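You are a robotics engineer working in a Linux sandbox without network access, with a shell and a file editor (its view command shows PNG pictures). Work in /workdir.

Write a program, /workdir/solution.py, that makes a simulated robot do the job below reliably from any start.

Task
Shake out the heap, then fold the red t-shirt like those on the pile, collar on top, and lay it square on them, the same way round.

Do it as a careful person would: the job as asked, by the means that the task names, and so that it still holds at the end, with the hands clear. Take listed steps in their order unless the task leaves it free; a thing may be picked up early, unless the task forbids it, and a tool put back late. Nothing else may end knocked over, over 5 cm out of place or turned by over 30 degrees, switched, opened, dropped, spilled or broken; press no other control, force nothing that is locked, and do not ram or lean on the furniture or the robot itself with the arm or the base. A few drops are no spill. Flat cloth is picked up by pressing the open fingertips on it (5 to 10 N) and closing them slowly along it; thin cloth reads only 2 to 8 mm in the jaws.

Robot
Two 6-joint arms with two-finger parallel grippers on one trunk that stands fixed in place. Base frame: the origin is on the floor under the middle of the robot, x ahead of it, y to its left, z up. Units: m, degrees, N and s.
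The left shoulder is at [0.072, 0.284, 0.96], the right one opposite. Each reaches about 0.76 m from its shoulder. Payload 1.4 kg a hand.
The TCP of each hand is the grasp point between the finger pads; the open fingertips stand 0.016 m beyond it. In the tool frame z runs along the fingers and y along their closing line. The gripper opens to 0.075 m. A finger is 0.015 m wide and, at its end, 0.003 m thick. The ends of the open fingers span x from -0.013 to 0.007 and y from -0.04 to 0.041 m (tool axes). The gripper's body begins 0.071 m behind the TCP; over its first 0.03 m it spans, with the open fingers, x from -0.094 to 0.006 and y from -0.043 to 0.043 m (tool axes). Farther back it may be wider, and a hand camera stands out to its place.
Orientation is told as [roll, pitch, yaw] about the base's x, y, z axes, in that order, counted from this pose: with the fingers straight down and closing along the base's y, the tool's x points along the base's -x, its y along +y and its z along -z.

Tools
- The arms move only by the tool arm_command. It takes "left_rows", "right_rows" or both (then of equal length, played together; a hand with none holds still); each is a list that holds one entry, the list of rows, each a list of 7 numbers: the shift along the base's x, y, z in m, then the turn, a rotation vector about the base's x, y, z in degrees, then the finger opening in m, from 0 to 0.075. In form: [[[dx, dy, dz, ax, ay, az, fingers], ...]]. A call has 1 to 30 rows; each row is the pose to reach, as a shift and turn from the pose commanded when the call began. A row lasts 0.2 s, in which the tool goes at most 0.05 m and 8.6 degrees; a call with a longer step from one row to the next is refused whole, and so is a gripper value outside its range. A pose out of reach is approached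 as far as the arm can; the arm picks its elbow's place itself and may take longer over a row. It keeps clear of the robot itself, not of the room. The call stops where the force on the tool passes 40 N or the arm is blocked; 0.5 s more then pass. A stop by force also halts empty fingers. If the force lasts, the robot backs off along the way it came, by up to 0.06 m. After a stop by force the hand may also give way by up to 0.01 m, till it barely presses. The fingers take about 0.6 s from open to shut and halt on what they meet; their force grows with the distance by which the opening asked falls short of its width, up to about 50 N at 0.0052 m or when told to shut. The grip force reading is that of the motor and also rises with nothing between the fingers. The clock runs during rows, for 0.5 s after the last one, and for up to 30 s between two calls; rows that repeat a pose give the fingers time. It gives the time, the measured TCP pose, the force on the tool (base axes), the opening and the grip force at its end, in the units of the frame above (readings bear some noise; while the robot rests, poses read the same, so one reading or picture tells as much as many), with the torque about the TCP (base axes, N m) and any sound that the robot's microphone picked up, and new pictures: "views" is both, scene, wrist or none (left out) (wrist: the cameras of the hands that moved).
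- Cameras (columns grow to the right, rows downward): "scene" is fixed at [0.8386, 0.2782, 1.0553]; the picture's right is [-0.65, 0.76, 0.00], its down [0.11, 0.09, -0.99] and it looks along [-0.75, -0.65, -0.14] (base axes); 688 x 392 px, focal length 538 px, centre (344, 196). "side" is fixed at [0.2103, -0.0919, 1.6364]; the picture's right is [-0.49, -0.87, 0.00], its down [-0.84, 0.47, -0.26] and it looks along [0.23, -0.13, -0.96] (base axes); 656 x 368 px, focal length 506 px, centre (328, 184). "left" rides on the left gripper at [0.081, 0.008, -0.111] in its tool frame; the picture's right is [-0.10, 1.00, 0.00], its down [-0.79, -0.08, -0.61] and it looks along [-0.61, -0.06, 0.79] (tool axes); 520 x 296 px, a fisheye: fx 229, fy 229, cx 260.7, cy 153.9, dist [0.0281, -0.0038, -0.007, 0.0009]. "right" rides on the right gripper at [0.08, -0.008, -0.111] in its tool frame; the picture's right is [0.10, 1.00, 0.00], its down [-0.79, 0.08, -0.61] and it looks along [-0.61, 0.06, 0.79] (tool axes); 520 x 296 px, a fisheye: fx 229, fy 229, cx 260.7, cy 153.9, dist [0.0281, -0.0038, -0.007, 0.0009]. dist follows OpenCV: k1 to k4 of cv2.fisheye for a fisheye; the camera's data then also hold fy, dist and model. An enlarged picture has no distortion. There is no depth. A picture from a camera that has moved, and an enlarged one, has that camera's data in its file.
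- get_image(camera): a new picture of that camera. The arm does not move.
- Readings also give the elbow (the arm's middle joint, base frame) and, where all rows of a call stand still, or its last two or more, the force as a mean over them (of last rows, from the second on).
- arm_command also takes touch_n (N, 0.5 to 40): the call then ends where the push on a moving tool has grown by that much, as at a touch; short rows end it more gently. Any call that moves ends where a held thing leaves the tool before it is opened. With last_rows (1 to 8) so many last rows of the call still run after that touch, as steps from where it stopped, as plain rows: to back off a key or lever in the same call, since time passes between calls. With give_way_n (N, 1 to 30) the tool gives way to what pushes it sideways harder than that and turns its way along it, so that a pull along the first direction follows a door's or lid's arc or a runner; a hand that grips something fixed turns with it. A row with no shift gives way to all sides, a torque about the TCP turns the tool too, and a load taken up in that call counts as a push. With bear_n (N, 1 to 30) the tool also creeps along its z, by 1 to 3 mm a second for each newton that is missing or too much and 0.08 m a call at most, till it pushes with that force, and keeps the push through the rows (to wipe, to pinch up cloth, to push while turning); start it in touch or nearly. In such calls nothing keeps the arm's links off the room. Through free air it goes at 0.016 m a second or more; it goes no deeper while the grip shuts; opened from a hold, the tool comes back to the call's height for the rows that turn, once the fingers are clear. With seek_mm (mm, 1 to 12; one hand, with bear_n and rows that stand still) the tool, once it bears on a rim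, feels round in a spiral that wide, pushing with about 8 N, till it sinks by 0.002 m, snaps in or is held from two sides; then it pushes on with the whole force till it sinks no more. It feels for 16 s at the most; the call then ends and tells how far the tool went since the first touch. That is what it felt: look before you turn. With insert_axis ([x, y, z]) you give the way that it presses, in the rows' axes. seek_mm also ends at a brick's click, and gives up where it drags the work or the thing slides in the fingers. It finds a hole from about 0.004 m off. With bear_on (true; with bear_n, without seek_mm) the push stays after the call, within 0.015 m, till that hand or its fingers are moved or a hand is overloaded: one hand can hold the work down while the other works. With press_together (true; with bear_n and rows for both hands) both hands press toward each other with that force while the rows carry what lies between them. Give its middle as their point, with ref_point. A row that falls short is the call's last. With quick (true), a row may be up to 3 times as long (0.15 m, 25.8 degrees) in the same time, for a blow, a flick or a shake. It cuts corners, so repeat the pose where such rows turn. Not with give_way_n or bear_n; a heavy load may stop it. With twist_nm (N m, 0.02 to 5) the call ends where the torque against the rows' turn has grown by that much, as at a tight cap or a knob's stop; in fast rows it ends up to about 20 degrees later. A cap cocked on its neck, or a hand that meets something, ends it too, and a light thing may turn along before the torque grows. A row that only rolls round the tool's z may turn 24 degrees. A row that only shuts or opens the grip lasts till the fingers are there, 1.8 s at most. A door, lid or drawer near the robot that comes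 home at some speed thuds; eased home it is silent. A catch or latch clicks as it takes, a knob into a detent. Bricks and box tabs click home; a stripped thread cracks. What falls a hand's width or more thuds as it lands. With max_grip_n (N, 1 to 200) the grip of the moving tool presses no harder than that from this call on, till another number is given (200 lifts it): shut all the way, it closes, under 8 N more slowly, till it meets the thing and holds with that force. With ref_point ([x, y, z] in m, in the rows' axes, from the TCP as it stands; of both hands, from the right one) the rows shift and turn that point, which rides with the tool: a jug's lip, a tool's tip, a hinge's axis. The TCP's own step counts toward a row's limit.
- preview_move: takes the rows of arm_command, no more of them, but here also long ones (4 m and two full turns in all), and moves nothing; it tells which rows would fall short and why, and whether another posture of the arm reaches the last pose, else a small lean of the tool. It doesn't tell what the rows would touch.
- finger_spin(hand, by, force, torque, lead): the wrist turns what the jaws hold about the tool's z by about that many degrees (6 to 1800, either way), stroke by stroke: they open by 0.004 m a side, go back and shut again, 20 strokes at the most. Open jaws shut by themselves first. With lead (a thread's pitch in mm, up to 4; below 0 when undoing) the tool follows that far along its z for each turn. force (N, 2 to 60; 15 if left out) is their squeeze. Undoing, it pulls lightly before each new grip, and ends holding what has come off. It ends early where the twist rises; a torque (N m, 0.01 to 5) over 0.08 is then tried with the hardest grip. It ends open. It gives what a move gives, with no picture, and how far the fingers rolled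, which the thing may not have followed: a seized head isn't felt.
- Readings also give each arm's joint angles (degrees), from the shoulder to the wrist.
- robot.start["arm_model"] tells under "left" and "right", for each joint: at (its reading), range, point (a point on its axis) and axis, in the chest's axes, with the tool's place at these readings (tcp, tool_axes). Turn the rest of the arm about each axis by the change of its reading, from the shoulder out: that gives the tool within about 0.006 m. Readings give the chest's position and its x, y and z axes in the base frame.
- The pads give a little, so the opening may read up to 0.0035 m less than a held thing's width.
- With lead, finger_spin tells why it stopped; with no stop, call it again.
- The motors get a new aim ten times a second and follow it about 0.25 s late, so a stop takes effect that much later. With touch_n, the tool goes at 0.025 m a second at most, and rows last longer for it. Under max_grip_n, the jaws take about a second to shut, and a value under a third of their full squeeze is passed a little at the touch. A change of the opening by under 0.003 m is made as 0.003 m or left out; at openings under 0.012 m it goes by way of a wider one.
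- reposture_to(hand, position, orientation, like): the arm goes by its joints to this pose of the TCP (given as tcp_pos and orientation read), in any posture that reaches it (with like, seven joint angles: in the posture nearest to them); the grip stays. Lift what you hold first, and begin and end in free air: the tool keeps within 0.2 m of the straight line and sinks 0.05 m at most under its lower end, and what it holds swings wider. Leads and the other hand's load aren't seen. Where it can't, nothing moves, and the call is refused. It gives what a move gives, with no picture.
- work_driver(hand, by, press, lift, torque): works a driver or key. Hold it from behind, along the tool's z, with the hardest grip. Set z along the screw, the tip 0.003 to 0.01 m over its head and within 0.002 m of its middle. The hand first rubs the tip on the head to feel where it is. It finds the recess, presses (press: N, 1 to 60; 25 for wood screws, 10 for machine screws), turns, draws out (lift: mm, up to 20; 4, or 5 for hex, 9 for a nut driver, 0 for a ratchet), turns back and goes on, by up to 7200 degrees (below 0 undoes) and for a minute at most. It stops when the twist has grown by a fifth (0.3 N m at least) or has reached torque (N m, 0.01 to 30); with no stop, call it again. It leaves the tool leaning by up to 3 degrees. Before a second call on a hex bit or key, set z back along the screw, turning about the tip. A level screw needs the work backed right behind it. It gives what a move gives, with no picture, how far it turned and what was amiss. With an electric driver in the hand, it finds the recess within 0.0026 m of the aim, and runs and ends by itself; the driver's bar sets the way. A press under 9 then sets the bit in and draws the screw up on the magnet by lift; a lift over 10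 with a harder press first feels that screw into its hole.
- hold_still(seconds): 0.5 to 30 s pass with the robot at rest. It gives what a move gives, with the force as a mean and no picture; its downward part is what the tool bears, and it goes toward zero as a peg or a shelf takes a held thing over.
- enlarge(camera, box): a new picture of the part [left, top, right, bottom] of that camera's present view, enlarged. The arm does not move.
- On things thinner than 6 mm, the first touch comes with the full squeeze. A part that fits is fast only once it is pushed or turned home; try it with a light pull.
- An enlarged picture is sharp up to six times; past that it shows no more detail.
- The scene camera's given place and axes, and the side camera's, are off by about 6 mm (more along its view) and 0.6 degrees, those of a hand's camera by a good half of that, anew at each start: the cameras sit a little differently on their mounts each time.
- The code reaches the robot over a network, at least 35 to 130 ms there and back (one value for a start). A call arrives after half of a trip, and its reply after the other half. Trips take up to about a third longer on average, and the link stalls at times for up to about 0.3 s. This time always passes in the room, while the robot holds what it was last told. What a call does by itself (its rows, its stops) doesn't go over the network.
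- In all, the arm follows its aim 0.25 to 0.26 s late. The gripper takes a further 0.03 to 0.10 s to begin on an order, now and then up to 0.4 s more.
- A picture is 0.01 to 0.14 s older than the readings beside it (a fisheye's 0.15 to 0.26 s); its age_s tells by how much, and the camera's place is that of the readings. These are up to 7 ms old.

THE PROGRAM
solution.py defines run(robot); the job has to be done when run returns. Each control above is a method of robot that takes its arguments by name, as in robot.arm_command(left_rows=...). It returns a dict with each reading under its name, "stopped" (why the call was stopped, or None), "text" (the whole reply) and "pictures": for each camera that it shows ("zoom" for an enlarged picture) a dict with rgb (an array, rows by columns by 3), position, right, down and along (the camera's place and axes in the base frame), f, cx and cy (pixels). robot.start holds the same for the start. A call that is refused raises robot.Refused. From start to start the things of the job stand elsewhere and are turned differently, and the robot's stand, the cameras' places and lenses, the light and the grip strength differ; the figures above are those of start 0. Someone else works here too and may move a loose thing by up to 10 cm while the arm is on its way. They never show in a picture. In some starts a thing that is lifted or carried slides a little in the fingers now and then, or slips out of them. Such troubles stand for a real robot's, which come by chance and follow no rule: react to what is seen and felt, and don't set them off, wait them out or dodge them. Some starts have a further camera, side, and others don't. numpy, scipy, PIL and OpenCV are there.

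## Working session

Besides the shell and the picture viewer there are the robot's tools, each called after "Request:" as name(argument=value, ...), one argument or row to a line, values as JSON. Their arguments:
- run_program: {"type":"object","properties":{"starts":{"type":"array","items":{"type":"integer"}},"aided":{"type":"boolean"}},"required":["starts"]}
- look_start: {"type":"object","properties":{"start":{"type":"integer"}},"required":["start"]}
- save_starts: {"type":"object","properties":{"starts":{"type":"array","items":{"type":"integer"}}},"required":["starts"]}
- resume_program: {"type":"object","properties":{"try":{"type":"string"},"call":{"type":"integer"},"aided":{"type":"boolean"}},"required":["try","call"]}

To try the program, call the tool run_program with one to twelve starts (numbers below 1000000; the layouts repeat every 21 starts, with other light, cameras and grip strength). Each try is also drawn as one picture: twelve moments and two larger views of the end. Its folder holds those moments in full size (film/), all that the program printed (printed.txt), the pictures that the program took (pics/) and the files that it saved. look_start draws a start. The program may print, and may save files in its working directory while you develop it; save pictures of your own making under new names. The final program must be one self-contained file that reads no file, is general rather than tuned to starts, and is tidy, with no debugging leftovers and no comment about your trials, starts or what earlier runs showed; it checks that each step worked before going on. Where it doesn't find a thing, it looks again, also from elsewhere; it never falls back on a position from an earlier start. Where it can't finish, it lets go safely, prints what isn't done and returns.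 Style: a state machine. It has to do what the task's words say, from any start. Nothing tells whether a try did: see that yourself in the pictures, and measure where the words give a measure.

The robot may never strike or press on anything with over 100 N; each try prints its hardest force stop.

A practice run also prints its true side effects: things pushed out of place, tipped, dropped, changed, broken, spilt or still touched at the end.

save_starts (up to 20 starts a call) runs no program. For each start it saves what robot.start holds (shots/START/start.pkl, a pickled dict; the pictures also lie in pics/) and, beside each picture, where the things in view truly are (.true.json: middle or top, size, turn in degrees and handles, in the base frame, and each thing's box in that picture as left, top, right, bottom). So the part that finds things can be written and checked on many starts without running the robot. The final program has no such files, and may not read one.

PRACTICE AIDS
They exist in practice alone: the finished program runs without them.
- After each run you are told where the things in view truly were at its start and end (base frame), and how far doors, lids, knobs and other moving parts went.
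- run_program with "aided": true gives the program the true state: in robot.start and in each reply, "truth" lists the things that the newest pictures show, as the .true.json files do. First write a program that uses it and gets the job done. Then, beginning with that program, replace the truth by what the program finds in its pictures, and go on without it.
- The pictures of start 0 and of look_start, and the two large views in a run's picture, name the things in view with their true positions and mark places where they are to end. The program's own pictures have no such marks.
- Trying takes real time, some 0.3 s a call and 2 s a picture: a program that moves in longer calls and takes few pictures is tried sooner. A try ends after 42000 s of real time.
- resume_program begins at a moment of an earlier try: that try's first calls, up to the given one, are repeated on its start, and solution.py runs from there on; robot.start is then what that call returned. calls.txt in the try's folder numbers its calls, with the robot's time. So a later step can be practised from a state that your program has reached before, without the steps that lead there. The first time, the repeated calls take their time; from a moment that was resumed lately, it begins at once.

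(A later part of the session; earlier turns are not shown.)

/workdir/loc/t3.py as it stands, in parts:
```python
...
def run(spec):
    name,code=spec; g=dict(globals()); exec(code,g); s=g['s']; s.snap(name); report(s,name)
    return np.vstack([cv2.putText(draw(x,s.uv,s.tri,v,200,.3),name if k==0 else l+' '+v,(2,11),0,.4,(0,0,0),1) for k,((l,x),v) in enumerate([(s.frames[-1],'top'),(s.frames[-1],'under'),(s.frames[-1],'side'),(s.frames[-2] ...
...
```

```bash
cd /workdir; cat src/p1_geom.py src/p2_arms.py
```

```text
"""Shake out a red t-shirt, fold it like those on the pile and lay it on them."""
from collections import Counter

import cv2
import numpy as np
from scipy.ndimage import map_coordinates
from scipy.optimize import least_squares
from scipy.spatial.transform import Rotation

HANDS = ('left', 'right')
TABLE_Z, TABLE_THICKNESS = 0.74, 0.03
UP = np.array([0., 0., 1.])


class Trouble(Exception):
    """A step did not work; the message says how."""


# ---------------------------------------------------------------- geometry

def rx(a):
    c, s = np.cos(np.radians(a)), np.sin(np.radians(a))
    return np.array([[1, 0, 0], [0, c, -s], [0, s, c]])


def ry(a):
    c, s = np.cos(np.radians(a)), np.sin(np.radians(a))
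    return np.array([[c, 0, s], [0, 1, 0], [-s, 0, c]])


def rz(a):
    c, s = np.cos(np.radians(a)), np.sin(np.radians(a))
    return np.array([[c, -s, 0], [s, c, 0], [0, 0, 1]])


def to_rotvec(R):
    return Rotation.from_matrix(R).as_rotvec(degrees=True)


def from_rotvec(v):
    return Rotation.from_rotvec(v, degrees=True).as_matrix()


def heading(v):
    return np.degrees(np.arctan2(v[..., 1], v[..., 0]))


def wrap(a, period=360):
    return (a + period / 2) % period - period / 2


def unit(v):
    return v / np.linalg.norm(v, axis=-1, keepdims=True)


def turned(vectors, angles):
    c, s = np.cos(np.radians(angles)), np.sin(np.radians(angles))
    return np.stack([c * vectors[..., 0] - s * vectors[..., 1], s * vectors[..., 0] + c * vectors[..., 1]], -1)


def towards(angle):
    return turned(np.array([1., 0.]), angle)


def at_height(xy, z):
    xy = np.asarray(xy, float)[..., :2]
    return np.concatenate([xy, np.full(xy.shape[:-1] + (1,), z)], -1)


class Frame:
    """A place and heading on the table: u runs along the heading, v to its left."""

    def __init__(self, x, y, angle):
        self.origin, self.angle = np.array([x, y], float), float(angle)
        self.axes, self.place = rz(angle)[:2, :2], np.array([x, y, angle], float)

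    def world(self, uv):
        return self.origin + np.asarray(uv, float) @ self.axes.T

    def local(self, xy):
        return (np.asarray(xy, float)[..., :2] - self.origin) @ self.axes

    def moved(self, uv, turn=0.):
        return Frame(*self.world(uv), self.angle + turn)


# -------------------------------------------------------------- kinematics

DOWN = np.diag([-1., 1., -1.])
SIDE = {'left': 1., 'right': -1.}
BASE = {'left': np.array([0.06, 0.3, 0.96]), 'right': np.array([0.06, -0.3, 0.96])}
UPPER_ARM, FOREARM, FOREARM_RISE, WRIST_LINK = 0.264, 0.245, 0.06, 0.074
WRIST_TO_TCP = np.array([0.044, 0., 0.1663])
TCP_TO_CAMERA = np.array([0.081, 0., -0.111])
TRUNK_FRONT, TRUNK_TOP, TRUNK_HALF_WIDTH = 0.165, 0.93, 0.47
FINGERTIP = 0.016
JOINT_LOW = np.array([-148., -88., 30., -88., 2., -118.])  # a straighter elbow misreads forces
JOINT_HIGH = np.array([173., 118., 175., 88., 178., 118.])


def tool(yaw=0., lean=0., roll=0.):
    """Fingers down, leaned towards the heading `yaw`, closing across it unless rolled."""
    return rz(yaw) @ ry(-lean) @ rz(roll) @ DOWN


def forward(hand, q):
    s = -SIDE[hand]
    R = rz(s * q[0])
    p = BASE[hand] + R @ [0.02, 0, 0]
    R = R @ ry(q[1])
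    p = p + R @ [0, 0, UPPER_ARM]
    R = R @ ry(q[2] - 90)
    p = p + R @ [FOREARM, 0, FOREARM_RISE]
    R = R @ ry(q[3] - 90)
    p = p + R @ [0, 0, -WRIST_LINK]
    R = R @ rx(-s * (q[4] - 90)) @ rz(-s * q[5]) @ DOWN
    return p + R @ WRIST_TO_TCP, R


def inverse(hand, p, R):
    s = -SIDE[hand]
    w = p - R @ WRIST_TO_TCP - BASE[hand]
    azimuth = heading(w)
    M = rz(-azimuth) @ R @ DOWN
    pitch = np.arctan2(M[0, 2], M[2, 2])
    swing = np.degrees(np.arcsin(np.clip(-M[1, 2], -1, 1)))
    roll = np.degrees(np.arctan2(M[1, 0], M[1, 1]))
    x = np.hypot(w[0], w[1]) - 0.02 + WRIST_LINK * np.sin(pitch)
    z = w[2] + WRIST_LINK * np.cos(pitch)
    fore = np.hypot(FOREARM, FOREARM_RISE)
    c = (x * x + z * z - UPPER_ARM ** 2 - fore ** 2) / (2 * UPPER_ARM * fore)
    if abs(c) > 1:
        return None
    bend = np.arccos(c)
    q2 = np.degrees(np.arctan2(x, z) - np.arctan2(fore * np.sin(bend), UPPER_ARM + fore * c))
    q3 = np.degrees(bend + np.arctan2(FOREARM_RISE, FOREARM))
    return np.array([s * azimuth, q2, q3, np.degrees(pitch) - q2 - q3 + 180, 90 - s * swing, -s * roll])


def misplacement(hand, joints, errors):
    """How the hand is truly turned (a rotation vector) and shifted if its joints are off their readings by these errors."""
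    (p, R), (true_p, true_R) = forward(hand, joints), forward(hand, joints + errors)
    return to_rotvec(true_R @ R.T), true_p - p


def slack(hand, p, R):
    """Degrees left to the nearest joint limit; negative when the pose is out of reach."""
    q = inverse(hand, np.asarray(p, float), R)
    return -99. if q is None else min((q - JOINT_LOW).min(), (JOINT_HIGH - q).min())


def within_reach(hand, p, R, most=0.06):
    """The pose itself or, if it lies just beyond the arm's reach, the nearest one towards the shoulder."""
    inward = unit(BASE[hand] - p + R @ WRIST_TO_TCP)
    for distance in np.arange(0, most, 0.002):
        if inverse(hand, p + (distance - 0.003) * inward, R) is not None and slack(hand, p + distance * inward, R) > 0.5:
            return p + distance * inward, R
    return p, R


def trunk_gap(p, R):
    """How far the hand's camera and wrist stay in front of the trunk."""
    return min((p + R @ TCP_TO_CAMERA)[0] - 0.02, (p - R @ WRIST_TO_TCP)[0] - 0.037) - TRUNK_FRONT


def arms_gap(poses):
    """Roughly the clearance between the two arms in these poses."""
    def points(hand, p, R):
        q = inverse(hand, p, R)
        turn = rz(-SIDE[hand] * q[0])
        shoulder = BASE[hand] + turn @ [0.02, 0, 0]
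        elbow, forearm = shoulder + turn @ ry(q[1]) @ [0, 0, UPPER_ARM], turn @ ry(q[1] + q[2] - 90)
        bend, wrist = elbow + forearm @ [FOREARM, 0, FOREARM_RISE], p - R @ WRIST_TO_TCP
        links = ((shoulder, elbow), (elbow + forearm @ [0.05, 0, FOREARM_RISE], bend), (bend, wrist), (wrist, p),
                 (p - 0.11 * R[:, 2], p + R @ TCP_TO_CAMERA))
        return np.vstack([np.linspace(*link, 9) for link in links])

    left, right = (points(h, *poses[h]) for h in HANDS)
    radii = np.repeat([0.06, 0.047, 0.061, 0.02, 0.012], 9)
    return (np.linalg.norm(left[:, None] - right, axis=-1) - radii - radii[:, None]).min()


def read_pose(reply, hand):
    turn = Rotation.from_euler('xyz', reply[hand + '_orientation'], degrees=True)
    return np.array(reply[hand + '_tcp_pos']), turn.as_matrix() @ DOWN


def leaning(hand, p, yaw=0., lean=0., roll=0.):
    """The pose at p, within reach, whose lean and roll are nearest to the wished ones."""
    p = np.array(p, float)
    rolls = np.linspace(roll, 0, 1 + int(abs(roll) / 8))
    for _, t, r in sorted((abs(t - lean) + abs(r - roll) / 2, t, r) for t in range(-30, 111, 2) for r in rolls):
        R = tool(yaw, t, r)
        if slack(hand, p, R) > 4 and (p[2] > TRUNK_TOP or trunk_gap(p, R) > 0):
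            return p, R
    raise Trouble(f'the {hand} hand cannot reach {np.round(p, 2)}')


# ------------------------------------------------------------------ motion

class Arms:
    """Keeps the commanded poses and sends rows to the robot."""

    def __init__(self, robot, joint_errors):
        self.robot, self.reply, self.joint_errors = robot, robot.start, joint_errors
        self.aim = {h: read_pose(self.reply, h) for h in HANDS}
        self.opening = {h: self.width(h) if self.width(h) > 0.015 else 0. for h in HANDS}
        self.in_step, self.deeper, self.least_gap = True, {h: 0. for h in HANDS}, -0.005

    def width(self, hand):
        return min(self.reply[hand + '_gripper_width'], 0.075)

    def holds(self, hand, thickness=0.):
        return self.opening[hand] == 0 and self.width(hand) > max(thickness, 0.0008)

    def lag(self, hand):
        """How far the hand has stayed off its commanded place."""
        return read_pose(self.reply, hand)[0] - self.aim[hand][0]

    def command_for(self, hand, p, R):
        """The pose to command for the hand to come to this one in spite of its joints' errors."""
        p, R = within_reach(hand, np.array(p, float), R, 0.15)
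        joints = inverse(hand, p, R)
        if joints is not None:
            error = misplacement(hand, joints, self.joint_errors[hand])[1] * [1, 1, 0.5]
            p = p - np.minimum(error, [max(trunk_gap(p, R), 0), np.inf, np.inf])
        return p, R

    def path(self, *hands):
        return Path(self, hands or HANDS)

    def play(self, rows, views=None, **options):
        count = len(next(iter(rows.values())))
        for first in range(0, count, 30):
            part = {h: r[first:first + 30] for h, r in rows.items()}
            arguments = {h + '_rows': [[[*map(float, p - self.aim[h][0]), *map(float, to_rotvec(R @ self.aim[h][1].T)),
                                         float(opening)] for p, R, opening in r]] for h, r in part.items()}
            if views and first + 30 >= count:
                arguments['views'] = views
            try:
                self.reply = self.robot.arm_command(**arguments, **options)
            except self.robot.Refused as refusal:
                raise Trouble(f'a move was refused: {refusal}')
            short = next((line for line in self.reply['text'].splitlines() if 'out of reach' in line), None)
            cut = self.reply['stopped'] or short
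            for h, r in part.items():
                self.aim[h] = read_pose(self.reply, h) if cut else r[-1][:2]
                self.opening[h] = r[-1][2] if not cut else self.width(h) if self.width(h) > 0.015 else 0.
            if cut:
                self.in_step &= not short
                self.least_gap += 0.025 * ('other arm' in cut)
                raise Trouble(cut)
        return self.reply

    def get_in_step(self):
        """After a move fell short, the commanded poses are known only roughly: set them anew."""
        if not self.in_step:
            for hand, (p, R) in self.aim.items():
                angles = Rotation.from_matrix(R @ DOWN).as_euler('xyz', degrees=True)
                try:
                    self.reply = self.robot.reposture_to(hand=hand, position=p.tolist(), orientation=angles.tolist(),
                                                         like=self.reply[hand + '_joint angles'])
                except self.robot.Refused:
                    self.aim[hand] = read_pose(self.reply, hand)
            self.in_step = True


class Path:
    """Rows for one or both hands, put together stretch by stretch."""

    def __init__(self, arms, hands):
        self.arms, self.rows = arms, {h: [] for h in hands}
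        self.at, self.opening = dict(arms.aim), dict(arms.opening)

    @staticmethod
    def _between(hand, start, goal, count, by_joints):
        """Poses along the straight line or, if so wished or that leaves the reach, along the joints' way."""
        steps = np.arange(1, count + 1) / count
        turn = to_rotvec(goal[1] @ start[1].T)
        line = [within_reach(hand, start[0] + (goal[0] - start[0]) * s, from_rotvec(turn * s) @ start[1]) for s in steps]
        a, b = inverse(hand, *start), inverse(hand, *goal)
        if a is None or b is None or not by_joints and all(slack(hand, *pose) > 0.4 for pose in line):
            return line
        return [forward(hand, a + (b - a) * s) for s in steps]

    def _move(self, goals, step=0.047, turn=8.3, rows=1, by_joints=False, opening=None):
        """Move the given hands together, in as few rows as the step and turn per row allow."""
        goals = {h: within_reach(h, *goal, 0.15) for h, goal in goals.items()}
        while True:
            poses = {h: self._between(h, self.at[h], g, rows, by_joints) for h, g in goals.items()}
            need = max([max(np.linalg.norm(b[0] - a[0]) / step, np.linalg.norm(to_rotvec(b[1] @ a[1].T)) / turn)
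                        for h in poses for a, b in zip([self.at[h]] + poses[h], poses[h])], default=0)
            if need <= 1 or rows > 90:
                break
            rows = max(rows + 1, int(rows * need))
        for h in self.rows:
            begin = self.opening[h]
            if h in goals:
                self.at[h] = goals[h]
                self.opening[h] = begin if opening is None else opening
            widths = np.linspace(begin, self.opening[h], rows + 1)[1:]
            self.rows[h] += [(*pose, w) for pose, w in zip(poses.get(h, [self.at[h]] * rows), widths)]
        return self

    def to(self, goals, **how):
        return self._move({h: self.arms.command_for(h, *goal) for h, goal in goals.items()}, **how)

    def each_by(self, shifts, **how):
        return self._move({h: (self.at[h][0] + shift, self.at[h][1]) for h, shift in shifts.items()}, **how)

    def by(self, shift, hands=None, **how):
        return self.each_by({h: shift for h in hands or self.rows}, **how)

    def wait(self, rows=1):
        return self._move({}, rows=rows)

    def fingers(self, opening, hands=None):
        """Set the opening for the rows that follow."""
        self.opening.update({h: opening for h in hands or self.rows})
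        return self

    def run(self, **options):
        rows, self.rows = self.rows, {h: [] for h in self.rows}
        reply = self.arms.play(rows, **options)
        self.at, self.opening = dict(self.arms.aim), dict(self.arms.opening)
        return reply
```

```bash
cd /workdir; cat loc/mv.py; cat loc/cl.py
```

```text
from cl import *
import pickle,os
def ry(a): return Rot.from_euler('y',a,degrees=True).as_matrix()
def rz(a): return Rot.from_euler('z',a,degrees=True).as_matrix()
def rx(a): return Rot.from_euler('x',a,degrees=True).as_matrix()
S={'l':1,'r':-1}
def both(s,T,x,y,z,half,tilt=0,toe=0): s.move(T,{k:([x,y+g*half,z],rz(g*toe)@ry(-tilt)) for k,g in S.items()})
def path(s,pts,y,half,speed=.2,toe=0):
    for x,z,t in pts:
        p=s.held['l'][2]; both(s,max(np.linalg.norm(p-[x,y+half,z])/speed,.1),x,y,z,half,t,toe)
def squeeze(s,k=.55):
    for h in s.held.values(): h[1][:,2]=(h[1][:,2]-h[1][:,2].mean())*k
def take(s,x,y,half,r=.017,idx=None):
    for k,g in S.items():
        p=np.array([x,y+g*half,0]); i=np.where(np.linalg.norm((s.x-p)[:,:2],axis=1)<r)[0]; p[2]=s.x[i,2].mean(); s.grab(k,p,idx=i)
def made_strip(fl=.083,x0=.225,**kw):
    s=Sim(**kw); u,v,z=strip(s,fl); s.set(np.c_[x0+u,v,z+.003]); s.move(.6); return s
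def carry(s,x0,x1,half,top=.17,turn=-170):
    take(s,x0,0,half); L=x1-x0
    path(s,[(x0+L*a,z*top/.175+.012,turn*a) for a,z in((.08,.09),(.25,.15),(.5,.175),(.78,.13),(.93,.07))]+[(x1,.035,turn)],0,half); s.move(.2); s.drop(); s.move(.5)
def parcel(fl=.083,end=.385,**kw):
    f='p_%s.pkl'%'_'.join(map(str,(fl,end,*kw.items()))).replace(' ','')
    if not os.path.exists(f):
        s=made_strip(fl,**kw); carry(s,.235,.225+end,fl-.018); pickle.dump(s.x,open(f,'wb'))
    s=Sim(**kw); s.set(pickle.load(open(f,'rb'))); return s
def place(s,x,y,turn=0):
    p=s.x-[*(s.x.max(0)+s.x.min(0))[:2]/2,0]; s.set(p@rz(turn).T+[x,y,0])
def report(s,name):
    x,uv=s.x,s.uv; c=[np.argmin(np.linalg.norm(uv-p,axis=1)) for p in((0,.162),(0,-.162),(.43,0))]; n=x[c[2]]
    print(name,'size %.3f %.3f %.3f'%tuple(np.ptp(x,axis=0)),'hem corners',np.round(x[c[:2]]-n,3).tolist(),'box',np.round([*x.min(0)[:2],*x.max(0)[:2]],3).tolist(),flush=True)
def flip_lay(s,toe=0,snap=True,speed=.2):
    X=s.x[:,0].max(); m=s.x[s.x[:,0]>X-.04,1]; y=(m.max()+m.min())/2; half=max(np.ptp(m)/2-.02,.06); take(s,X-.014,y,half); L=np.ptp(s.x[:,0])
    path(s,[(X-.04,.13,-60),(X-.1,.23,-85),(X-.08,.28,-90)],y,half,speed); px,py=s.pile; cx=px+L/2
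    path(s,[(cx+.02,.042+L+.025,-90)],py,half,speed,toe); s.move(.2); s.snap('hang'); report(s,'hang')
    path(s,[(cx+.015,.042+L-.02,-90)],py,half,.1,toe); s.move(.3)
    path(s,[(cx+.015-(L-.0)*np.sin(np.radians(a))**1.35,.042+.016+(L-.036)*abs(np.cos(np.radians(a)))**1.35,-90+2*a-90*a/90-180*a/90+0) for a in(20,40,60,78,90)],py,half,.15)
    s.move(.3); s.drop(); s.move(.5); s.snap('laid'); report(s,'laid')
"""A small single-sheet cloth model of the shirt, for screening motions."""
import numpy as np, time, cv2, scipy.sparse as sp
from scipy.spatial import cKDTree
from scipy.spatial.transform import Rotation as Rot
H=0.015
def sheet(sleeve=0.06):
    vs=np.arange(-16,17)*0.0147; us=np.arange(0,30)*0.0149; P={}; pts=[]
    def top(v): return 0.432-0.3*max(abs(v)-0.055,0)-(0.012*(1-(v/.055)**2) if abs(v)<.055 else 0)
    for j,v in enumerate(vs):
        for i,u in enumerate(us):
            if abs(v)>0.163+sleeve or (abs(v)>0.163 and i<18): continue
            uu=u if i<=17 else us[17]+(u-us[17])*(top(v)-us[17])/(us[-1]-us[17])
            P[i,j]=len(pts); pts.append((uu,v))
    tri=[]
    for (i,j),a in P.items():
        if (i+1,j) in P and (i,j+1) in P and (i+1,j+1) in P:
            b,c,d=P[i+1,j],P[i+1,j+1],P[i,j+1]
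            tri+= [(a,b,c),(a,c,d)] if (i+j)%2 else [(a,b,d),(b,c,d)]
    return np.array(pts),np.array(tri)
class Sim:
    def __init__(s,c=0.02,sleeve=0.06,th=0.005,mu=0.6,dt=0.0008,pile=(0.435,-0.22),damp=3.,mut=0.5):
        s.uv,s.tri=sheet(sleeve); n=s.n=len(s.uv); s.dt,s.th,s.mu,s.damp,s.pile,s.mut=dt,th,mu,damp,pile,mut
        E={}
        for t in s.tri:
            for k in range(3): E.setdefault(tuple(sorted((t[k],t[(k+1)%3]))),[]).append(t[(k+2)%3])
        e=np.array(list(E)); s.L=np.linalg.norm(s.uv[e[:,0]]-s.uv[e[:,1]],axis=1); m=len(e)
        s.D=sp.csr_matrix((np.tile([1.,-1],m),(np.repeat(np.arange(m),2),e.ravel())),(m,n)); s.DT=s.D.T.tocsr()
        diag=(abs(s.uv[e[:,0]]-s.uv[e[:,1]])>.008).all(1); s.k=np.where(diag,.2e5,3e5)
        A=0.0147*0.0145; rows=[];cols=[];vals=[]; r=0
        def cot(a,b): return a@b/abs(a[0]*b[1]-a[1]*b[0])
        for (i,j),o in E.items():
            if len(o)==2:
                x0,x1,x2,x3=s.uv[[i,j,*o]]; c1,c2,c3,c4=cot(x1-x0,x2-x0),cot(x1-x0,x3-x0),cot(x0-x1,x2-x1),cot(x0-x1,x3-x1)
                rows+=[r]*4; cols+=[i,j,*o]; vals+=[c3+c4,c1+c2,-c1-c3,-c2-c4]; r+=1
        K=sp.csr_matrix((vals,(rows,cols)),(r,n)); Q=(K.T@K).tocsr(); w=s.uv[:,0]**2/2
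        s.Q=Q*(c**3*9.81*n/(w@Q@w))
        s.held={}; s.frames=[]; s.count=0; s.cuv=s.uv[s.tri].mean(1)
    def set(s,x): s.x=x.copy(); s.v=np.zeros_like(x); s.count=0; s.known=(np.zeros(0,int),np.zeros(0))
    def grab(s,name,p,r=0.016,idx=None):
        idx=np.where(np.linalg.norm((s.x-p)[:,:2],axis=1)<r)[0] if idx is None else idx
        s.held[name]=[idx,s.x[idx]-p,np.array(p,float),np.eye(3)]
    def drop(s): s.held={}
    def pairs(s):
        x=s.x; T=x[s.tri]; P=cKDTree(x).sparse_distance_matrix(cKDTree(T.mean(1)),.0155,output_type='ndarray'); i,t=P['i'],P['j']
        k=((s.uv[i]-s.cuv[t])**2).sum(1)>.024**2; i,t=i[k],t[k]
        e1,e2=T[:,1]-T[:,0],T[:,2]-T[:,0]; N=np.cross(e1,e2); a=np.linalg.norm(N,axis=1)[:,None]+1e-12; N/=a; g1,g2=np.cross(e2,N)/a,np.cross(N,e1)/a
        d=x[i]-T[t,0]; b1,b2,h=(d*g1[t]).sum(1),(d*g2[t]).sum(1),(d*N[t]).sum(1); b0=1-b1-b2
        k=(np.minimum(np.minimum(b0,b1),b2)>-.12)&(abs(h)<s.th+.004); i,t,h=i[k],t[k],h[k]; B=np.clip(np.c_[b0,b1,b2][k],0,1); B/=B.sum(1)[:,None]
        sg=np.sign(h); key=i*10000+t; ok,os=s.known
        if len(ok):
            j=np.minimum(np.searchsorted(ok,key),len(ok)-1); sg=np.where((ok[j]==key)&(abs(h)<.003),os[j],sg)
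        o=np.argsort(key); s.known=key[o],sg[o]; m=len(i)
        s.N=N[t]*sg[:,None]; s.C=sp.csr_matrix((np.c_[np.ones(m),-B].ravel(),np.c_[i,s.tri[t]].ravel(),np.arange(m+1)*4),(m,s.n)); s.CT=s.C.T.tocsr()
        near=(abs(h)<s.th+.001)*1.; s.w=1/np.maximum(abs(s.C)@(abs(s.CT)@near),2)
    def step(s):
        dt=s.dt
        if s.count%10==0: s.pairs()
        s.count+=1; x,v=s.x,s.v; y=x+v*dt*.4
        d=s.D@y; l=np.sqrt(np.einsum('ij,ij->i',d,d)); f=s.DT@(d*(s.k*(s.L/l-1))[:,None])-s.Q@y; f[:,2]-=9.81
        v+=dt*(f-s.damp*v)
        r=s.C@v; vn=np.einsum('ij,ij->i',r,s.N); gap=np.einsum('ij,ij->i',s.C@x,s.N)-s.th
        J=np.clip(-vn*(gap<0)*.8-gap*400,0,.5)*(gap<0)*s.w; t=r-vn[:,None]*s.N; tl=np.sqrt(np.einsum('ij,ij->i',t,t))+1e-9
        v+=s.CT@(J[:,None]*s.N-t*np.minimum(s.mu*J/tl,s.w)[:,None])
        q=abs(x-[*s.pile,0])-[.101,.082,.036]; o=np.maximum(q,0); ol=np.linalg.norm(o,axis=1)+1e-9; db=ol-.006-s.th/2; dp=x[:,2]-s.th/2; box=db<dp
        k=np.where(np.minimum(db,dp)<.001)[0]; nn=np.where(box[k,None],o[k]*np.sign(x[k]-[*s.pile,0])/ol[k,None],[0,0,1.]); g=np.minimum(db,dp)[k]
        vn=(v[k]*nn).sum(1); J=np.maximum(-vn-np.where(g>0,g/dt,g*100),0); t=v[k]-vn[:,None]*nn; tl=np.linalg.norm(t,axis=1)+1e-9
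        v[k]+=J[:,None]*nn-t*np.minimum(np.where(box[k],.7,s.mut)*J/tl,1)[:,None]
        for h in s.held.values(): v[h[0]]=(h[2]+h[1]@h[3].T-x[h[0]])/dt*.5
        x+=dt*v
    def move(s,T,goals=None):
        """goals: name -> (p, R relative to the grab)"""
        n=int(T/s.dt); g=goals or {}; st={k:(h[2].copy(),h[3].copy()) for k,h in s.held.items()}; a=np.arange(1,n+1)[:,None]/n
        Rs={k:Rot.from_rotvec(Rot.from_matrix(g[k][1]@st[k][1].T).as_rotvec()*a).as_matrix()@st[k][1] for k in g}; ps={k:st[k][0]+(np.array(g[k][0])-st[k][0])*a for k in g}
        for i in range(n):
            for k in g: s.held[k][2:]=ps[k][i],Rs[k][i]
            s.step()
    def snap(s,label): s.frames.append((label,s.x.copy()))
def bend(a,z,at,r):
    """fold coordinate a beyond `at` back over, round an axis r above z=0"""
    t=np.clip((a-at)/(np.pi*r),0,1)*np.pi; rr=r-z
    return np.where(a<at,a,at+rr*np.sin(t)-np.maximum(a-at-np.pi*r,0)),np.where(a<at,z,r-rr*np.cos(t))
def strip(s,fl=0.083):
    u,v=s.uv.T.copy(); z=np.zeros_like(u)
    v1,z1=bend(v,z,fl-.007,.007); v2,z2=bend(-v,z,fl-.011,.011)
    vv=np.where(v>0,v1,-v2); zz=np.where(v>0,z1,z2)
    return u,vv,zz
def draw(x,uv,tri,view,size=260,span=.32):
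    c=(x.max(0)+x.min(0))/2; A={'top':[[0,-1,0],[-1,0,0],[0,0,1]],'front':[[0,1,0],[0,0,-1],[1,0,0]],'side':[[1,0,0],[0,0,-1],[0,-1,0]],'under':[[0,-1,0],[-1,0,0],[0,0,-1]]}[view]
    y=(x-c)@np.array(A,float).T; im=np.full((size,size,3),235,np.uint8); p=(y[:,:2]/span+.5)*size
    N=np.cross(y[tri[:,1]]-y[tri[:,0]],y[tri[:,2]]-y[tri[:,0]]); N/=np.linalg.norm(N,axis=1)[:,None]+1e-12; N*=np.sign(N[:,2:]+1e-9)
    L=.35+.65*np.clip(N@[.3,-.4,.87],0,1); cu=uv[tri].mean(1)
    for k in np.argsort(y[tri,2].mean(1)):
        col=(60,70,220) if cu[k,0]>.215 else (60,170,230)
        if abs(cu[k,1])>.085: col=(200,90,160) if cu[k,0]>.215 else (90,190,90)
        cv2.fillConvexPoly(im,(p[tri[k]]*16).astype(np.int32),tuple(int(q*L[k]) for q in col),cv2.LINE_AA,4)
    return im
def sheet_of(s,out,views=('top','front','side')):
    rows=[np.vstack([cv2.putText(draw(x,s.uv,s.tri,v),l if v==views[0] else v,(2,11),0,.4,(0,0,0),1) for v in views]) for l,x in s.frames]
    cv2.imwrite(out,np.hstack(rows))
```

```bash
cd /workdir/loc; sed -i "s/g=dict(globals()); exec(code,g)/g=dict(vars(sys.modules['__main__'])); exec(code,g)/" t3.py; time OMP_NUM_THREADS=1 python3 t4.py
```

```text
behind size 0.145 0.224 0.177 hem corners [[-0.046, -0.05, 0.007], [-0.055, 0.022, 0.0]] box [0.566, -0.217, 0.711, 0.007]
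behind size 0.172 0.240 0.147 hem corners [[-0.037, -0.052, 0.005], [-0.047, 0.019, 0.0]] box [0.565, -0.217, 0.738, 0.023]
b.17 size 0.184 0.232 0.075 hem corners [[-0.046, -0.016, 0.011], [-0.041, 0.069, 0.0]] box [0.475, -0.236, 0.658, -0.004]
b.14 size 0.176 0.258 0.085 hem corners [[-0.083, 0.021, 0.003], [-0.052, 0.154, -0.001]] box [0.511, -0.235, 0.686, 0.023]
behind size 0.192 0.256 0.107 hem corners [[-0.043, -0.059, 0.002], [-0.047, -0.021, 0.0]] box [0.565, -0.217, 0.756, 0.039]
behind size 0.168 0.201 0.147 hem corners [[-0.05, -0.047, 0.002], [-0.059, 0.014, 0.0]] box [0.575, -0.219, 0.743, -0.018]
b.1 size 0.182 0.215 0.090 hem corners [[-0.019, 0.04, -0.017], [0.008, 0.06, -0.017]] box [0.46, -0.22, 0.643, -0.005]
b.14 over size 0.160 0.216 0.056 hem corners [[-0.075, -0.014, -0.004], [-0.047, 0.067, -0.004]] box [0.525, -0.225, 0.685, -0.008]
behind size 0.169 0.253 0.147 hem corners [[-0.05, -0.072, 0.004], [-0.07, 0.012, 0.0]] box [0.572, -0.217, 0.741, 0.036]
behind size 0.177 0.204 0.147 hem corners [[-0.049, -0.04, 0.004], [-0.038, 0.018, 0.0]] box [0.568, -0.218, 0.744, -0.014]
b.14 yaw size 0.188 0.226 0.087 hem corners [[-0.046, 0.019, -0.0], [-0.105, 0.104, 0.031]] box [0.497, -0.236, 0.684, -0.01]
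b.14 yaw- size 0.213 0.248 0.080 hem corners [[0.019, 0.051, -0.007], [0.011, 0.088, -0.008]] box [0.428, -0.242, 0.642, 0.006]
page0 size 0.240 0.231 0.037 hem corners [[-0.011, -0.038, 0.0], [-0.011, 0.062, 0.0]] box [0.145, -0.034, 0.384, 0.197]
page.05 size 0.223 0.182 0.029 hem corners [[-0.037, -0.018, -0.001], [-0.032, 0.0, -0.001]] box [0.168, 0.004, 0.391, 0.186]
real	0m22.065s
user	0m40.939s
sys	0m0.358s
```

```bash
cd /workdir; cat src/p5_shirt.py src/p4_things.py
```

```text
# ------------------------------------------------------ the shirt's shape
#
# The shirt's frame lies in the middle of its hem and heads for its collar.

HALF_WIDTH, LENGTH, ARMPIT, SLEEVE_SPAN = 0.16, 0.425, 0.26, 0.45
CLOTH_Z = TABLE_Z + 0.006
FOLD_LINE, PARCEL_SIZE = 0.08, (0.215, 0.175)
FARTHEST_HOLD = 0.71


class Cloth:
    """The outline of the red cloth, whose edges lie at height z."""

    def __init__(self, eyes, view, z=CLOTH_Z):
        self.eyes, self.view = eyes, view
        self.top = top = eyes.top(view, z)
        self.outline, self.area = top.outline(top.coloured(*RED))
        mask = np.zeros(top.clear.shape, np.uint8)
        if self.area:
            cv2.fillPoly(mask, [np.round((self.outline - top.origin) / top.cell)[:, ::-1].astype(np.int32)], 1)
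        self.points = top.points[mask > 0]
        self.middle = self.points.mean(0) if self.area else None
        inner, outer = (cv2.distanceTransform(m, cv2.DIST_L2, 5) for m in (mask, 1 - mask))
        self._depth = (inner - outer) * top.cell

    def depth(self, points):
        """How far inside the outline the points lie; negative outside."""
        return self.top.value(self._depth + 1, points) - 1

    def offset(self, reply, hand, point):
        """How far the cloth round this point lies from where it was seen from afar.

        A camera that looks at it at a slant tells only how far it lies to the side.
        """
        (x, y), view = point[:2], self.eyes.view(reply, hand)
        close = self.eyes.top(view, self.top.z, (x - 0.05, x + 0.05, y - 0.05, y + 0.05))
        red, distance = close.coloured(*RED) > 0, np.linalg.norm(close.points - (x, y), axis=-1)
        known = close.clear & (distance < 0.05) & (red | (close.rgb.max(2) > 0.35))
        if known.sum() < 300:
            return np.zeros(2)
        shifts = np.mgrid[-0.046:0.047:0.002, -0.046:0.047:0.002].reshape(2, -1).T
        depth = self.depth(close.points[known] - shifts[:, None])
        wrong = np.clip(np.where(red[known], -depth, depth) / 0.004 + 0.5, 0, 1)
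        misfit = np.average(wrong, 1, np.exp(-(distance[known] / 0.04) ** 2))
        best = (misfit + 50 * (shifts ** 2).sum(1)).argmin()
        sight = unit(view.position - point)
        ahead, doubt = unit(sight[:2]), np.interp(sight[2], [0.65, 0.8], [1, 0.1])
        shift = shifts[best] - doubt * (shifts[best] @ ahead) * ahead
        if misfit[best] > 0.2 or np.linalg.norm(shift) > 0.04:
            raise Trouble('the shirt is not where it was seen')
        return np.clip(shift, -0.01, 0.01)

    def tip(self, direction, near=None, within=0.06):
        """The outline's outermost point in this direction, if so wished of those near a point."""
        ahead = self.outline @ towards(direction)
        if near is not None:
            ahead = ahead - 2 * np.maximum(np.linalg.norm(self.outline - near, axis=1) - within, 0)
        return self.outline[ahead.argmax()]

    def inward(self, point):
        """The direction that leads into the cloth from a point near its edge."""
        distances = np.linalg.norm(self.points - point[:2], axis=1)
        return unit(self.points[distances < distances.min() + 0.035].mean(0) - point[:2])

    def tips(self):
        return np.unique([self.tip(direction) for direction in range(0, 360, 10)], axis=0)

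    def far_ends(self):
        """Pairs of tips, each with the left one first; those that lie farthest apart come first."""
        tips = sorted(self.tips(), key=lambda tip: tip[1])
        return sorted(((a, b) for i, a in enumerate(tips) for b in tips[:i]), key=lambda ends: -np.linalg.norm(ends[0] - ends[1]))

    def hem(self):
        """The two tips most like the ends of a hem on the near side, and how like (0 to 1)."""
        best = None, 0.
        for a, b in self.far_ends():
            up = unit(turned(b - a, 90))
            if 1.45 * HALF_WIDTH < np.linalg.norm(b - a) < 2.15 * HALF_WIDTH and abs(heading(up)) < 30 and up @ (self.middle - a) > 0:
                edges = np.vstack([np.linspace(a, b, 20), np.linspace(a, a + 0.12 * up, 10), np.linspace(b, b + 0.12 * up, 10)])
                likeness = np.exp(-(self.depth(edges) / 0.018) ** 2).mean()
                best = max(best, ((a, b), likeness), key=lambda pair: pair[1])
        return best

    def sleeve_tips(self):
        """The outermost points, left and right, of the far half, as far as the hands reach it."""
        x = self.outline[:, 0]
        points = self.outline[(x >= min(self.middle[0], 0.6)) & (x < 0.67)]
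        return [points[(points @ towards(60 * s)).argmax()] for s in (1, -1)] if len(points) else self.far_ends()[0]

    def sleeve_tips_askew(self, guess):
        """After it hung by one sleeve only: the other sleeve, which lies nearest, and one of the ends it hung by, the likelier first."""
        nearest = self.tip(180)
        ends = sorted(self.sleeve_tips(), key=lambda end: abs(np.linalg.norm(end - nearest) - SLEEVE_SPAN))
        return sorted([nearest, ends[guess % 2]], key=lambda tip: -tip[1])

    def body(self, guess, half):
        """The frame and half width that fit the hem and the sides below the sleeves."""
        points = self.outline[guess.local(self.outline)[:, 0] < ARMPIT - 0.04]
        if len(points) < 50:
            raise Trouble('the shirt is not where it was laid')

        def errors(x):
            u, v = Frame(*x[:3]).local(points).T
            return np.maximum(-u, abs(v) - x[3])

        x = least_squares(errors, [*guess.place, half], loss='cauchy', f_scale=0.004, x_scale=[1, 1, 300, 1]).x
        return Frame(*x[:3]), x[3]

    def follow(self, frame, side):
        """The shirt's frame again, by the hem, the collar and the side that is still spread out."""
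        u, v = frame.local(self.outline).T
        hem, edge = (u < 0.03) & (abs(v) < 0.06), (u > 0.06) & (u < ARMPIT - 0.04) & (side * v > FOLD_LINE + 0.03)
        if min(hem.sum(), edge.sum()) >= 10:
            frame = frame.moved([np.median(u[hem]), np.polyfit(u[edge], v[edge], 1)[1] - side * HALF_WIDTH])
        return self.headed_for_neck(frame)

    def headed_for_neck(self, frame):
        return Frame(*frame.origin, heading(self.neck(frame).origin - frame.origin))

    def neck(self, frame):
        """The middle of the collar's edge, between its two tips, as a frame that heads like the shirt's."""
        ends = [self.tip(frame.angle + 15 * s, frame.world([LENGTH + 0.01, 0.052 * s]), 0.03) for s in (1, -1)]
        return Frame(*np.mean(ends, 0), frame.angle).moved([-0.012, 0])

    def extent(self, frame, side, low, high):
        """How far the cloth reaches to this side (1 left, -1 right) between two levels above the hem."""
        u, v = frame.local(self.outline).T
        return np.max(side * v[(u > low) & (u < high)], initial=-1.)

    def sleeve_hold(self, frame, side):
        """Where to take a sleeve, in the shirt's frame and mirrored to its left."""
        u, v = frame.local(self.points).T
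        sleeve = (u > ARMPIT - 0.04) & (u < max(FARTHEST_HOLD - frame.origin[0], ARMPIT + 0.03))
        outer = sleeve & (side * v > (side * v[sleeve]).max() - 0.03)
        return np.array([u[outer].mean(), side * v[outer].mean()])

    def hem_corner(self, frame, side):
        """Where the hem and a side meet, in the shirt's frame and mirrored to its left."""
        u, v = frame.local(self.outline).T
        v = side * v
        close = (u < 0.1) & (v > HALF_WIDTH - 0.06)
        if close.sum() < 20:
            raise Trouble('a corner of the hem is not to be seen')
        return np.array([np.percentile(u[close], 10), np.percentile(v[close & (u < u[close].min() + 0.05)], 85)])

    def span(self, frame, low, high):
        """The middle of the cloth between two levels, and half the span to hold it by."""
        left, right = (self.extent(frame, side, low, high) for side in (1, -1))
        return (left - right) / 2, np.clip((left + right) / 2 - 0.02, 0.064, 0.08)

    def fold_edge(self, parcel):
        """The middle of the folded shirt's fold, as a frame that heads away from the collar, and half the span to hold it by."""
        frame = parcel.moved([-parcel.half[0], 0], 180)
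        middle, half = self.span(frame, -0.04, -0.012)
        u, v = frame.local(self.outline).T
        ends = [(np.max(u[abs(v - end) < 0.006], initial=-0.03), end) for end in (middle + half, middle - half)]
        return frame.moved(np.mean(ends, 0), heading(np.subtract(*ends)) - 90), half

    def flaw_of_side(self, frame, side):
        """What keeps this side from lying spread out, or None."""
        if self.extent(frame, side, ARMPIT - 0.03, LENGTH) < HALF_WIDTH - 0.012:
            return 'a sleeve is turned in'
        if self.depth(frame.world([LENGTH - 0.05, side * 0.11])) < 0:
            return 'a shoulder is turned in'
        edge = frame.world([(u, side * HALF_WIDTH) for u in np.arange(0.04, 0.21, 0.02)])
        if self.depth(edge).min() < -0.02 or self.depth(frame.world([0, side * HALF_WIDTH])) < -0.035:
            return 'a side is turned in'

    def flaw_of_fold(self, frame, side):
        """What is wrong with this side, which has been turned over, or None."""
        widths = [self.extent(frame, side, u, u + 0.06) for u in np.arange(0.02, 0.36, 0.06)]
        if max(widths) > FOLD_LINE + 0.034 or min(widths) < FOLD_LINE - 0.03:
            return 'a side is not folded straight'

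    def bulge(self, frame, side):
        """Where the upper half of a folded side sticks out, in the shirt's frame and mirrored to its left; None if it doesn't."""
        u, v = frame.local(self.outline).T
        out = (u > LENGTH / 2) & (side * v > FOLD_LINE + 0.027)
        if out.sum() > 5:
            return np.array([u[out].mean(), np.percentile(side * v[out], 80)])


def find_cloth(eyes, view):
    cloth = Cloth(eyes, view)
    return cloth if cloth.area > 0.008 else None


# ---------------------------------------------------------- tray and pile

RED = (-15, 30), 0.33
CARDBOARD = (34, 63), 0.17
TRAY_HEIGHT = 0.055
PILE_HEIGHT, SHIRT_HEIGHT = 0.042, 0.02
PILE_TOP = TABLE_Z + PILE_HEIGHT


class Box(Frame):
    """A rectangle on the table; `half` holds half its length (along u) and half its width."""

    def __init__(self, x, y, angle, half):
        super().__init__(x, y, angle)
        self.half = np.array(half, float)

    def corners(self):
        return self.world(self.half * [(-1, -1), (1, -1), (1, 1), (-1, 1)])

    def turned_to(self, angle):
        """The same rectangle, described by the one of its four headings nearest to angle."""
        quarters = int(np.round(wrap(angle - self.angle) / 90))
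        return Box(*self.origin, wrap(self.angle + 90 * quarters), self.half[::-1] if quarters % 2 else self.half)

    def lengthwise(self, angle):
        """The same rectangle, headed along its longer side and within a right angle of angle."""
        longer = self.angle + (90 if self.half[1] > self.half[0] else 0)
        return self.turned_to(angle + wrap(longer - angle, 180))

    def gap(self, places, half):
        """The clearance to rectangles of this half size at these places (rows of x, y, angle)."""
        offset, angle = self.local(places[..., :2]), places[..., 2] - self.angle
        c, s = abs(np.cos(np.radians(angle)))[..., None], abs(np.sin(np.radians(angle)))[..., None]
        along_own = abs(offset) - self.half - c * half - s * half[::-1]
        along_theirs = abs(turned(offset, -angle)) - half - c * self.half - s * self.half[::-1]
        return np.maximum(along_own, along_theirs).max(-1)


def outside(polygon, points):
    """Signed distance of points from a convex, anticlockwise polygon."""
    normals = unit(np.roll(polygon, -1, 0) - polygon)[:, ::-1] * [1, -1]
    return ((points[:, None] - polygon) * normals).sum(-1).max(1)


def fit_box(top, mask, depth, tolerance):
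    """The upright box, with its top in the map's plane, that has the mask's outline; None if there is none."""
    outline, area = top.outline(cv2.morphologyEx(mask, cv2.MORPH_CLOSE, np.ones((5, 5), np.uint8)))
    if area < 0.02:
        return None
    (x, y), size, angle = cv2.minAreaRect(outline.astype(np.float32))
    seen = top.in_sight(outline)
    if seen.mean() < 0.85:
        return None
    eye = top.view.position
    shrink = (eye[2] - top.z) / (eye[2] - top.z + depth)

    def errors(p):
        rim = Box(*p[:3], p[3:]).corners()
        hull = np.vstack([rim, eye[:2] + (rim - eye[:2]) * shrink])
        return outside(hull[cv2.convexHull(hull.astype(np.float32), returnPoints=False)[:, 0]], outline[seen][::2])

    fit = least_squares(errors, [x, y, angle, size[0] / 2, size[1] / 2], loss='cauchy', f_scale=0.003,
                        x_scale=[1, 1, 400, 1, 1])
    return Box(*fit.x[:3], fit.x[3:]) if np.percentile(abs(fit.fun), 70) < tolerance and min(fit.x[3:]) > 0.06 else None


def find_tray(eyes, view):
    top = eyes.top(view, TABLE_Z + TRAY_HEIGHT)
    return fit_box(top, top.coloured(*CARDBOARD), TRAY_HEIGHT, 0.005)


def pile_mask(top):
    """Cloth that is neither red nor the colour of cardboard."""
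    return top.coloured((65, 181), 0.25) | top.coloured((-181, -60), 0.2)


def find_pile(eyes, view):
    top = eyes.top(view, PILE_TOP - 0.005)
    return fit_box(top, pile_mask(top), PILE_HEIGHT - 0.01, 0.008)


def find_stack(eyes, view):
    """The pile with the red shirt on it."""
    top = eyes.top(view, PILE_TOP + SHIRT_HEIGHT / 2)
    return fit_box(top, pile_mask(top) | top.coloured(*RED), PILE_HEIGHT + SHIRT_HEIGHT / 2 - 0.005, 0.012)


def find_parcel(top):
    """The folded red shirt, in a map at the height of its top."""
    return fit_box(top, top.coloured(*RED), SHIRT_HEIGHT / 2, 0.012)


def neckline(eyes, view, neck, z, doubt=0.014):
    """How clearly the round seam of a collar's front stands out from the cloth's grain, and how far to the left it lies.

    The frame `neck` lies in the middle of the shirt's upper edge, give or take `doubt`, and heads away from its body.
    """
    zoom = eyes.enlarged(view, at_height(neck.world([(u, side * (0.066 + doubt)) for u in (doubt, -0.11) for side in (1, -1)]), z))
    x, y = neck.origin
    top = eyes.top(zoom, z, (x - 0.15, x + 0.15, y - 0.15, y + 0.15), 0.0005)
    shade = np.log(top.rgb.mean(2)).astype(np.float32)
    seams = cv2.GaussianBlur(shade, (0, 0), 7) - cv2.GaussianBlur(shade, (0, 0), 2)
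    u, v, radius = (a[..., None] for a in np.mgrid[-0.085:doubt - 0.059:0.001, -doubt:doubt + 0.001:0.002, 0.045:0.066:0.005])
    around = np.radians(np.linspace(-55, 55, 60))

    def darkness(bend):
        rise = 1 - np.cos(around)
        arcs = np.stack([u + radius * (rise if bend > 0 else rise.max() - rise), v + radius * np.sin(around)], -1)
        return np.percentile(top.value(seams, neck.world(arcs)), 35, axis=-1)

    like_a_collar, the_other_way = darkness(1), darkness(-1)
    return (like_a_collar.max() - the_other_way.mean()) / the_other_way.std(), v.flat[like_a_collar.argmax()]
```

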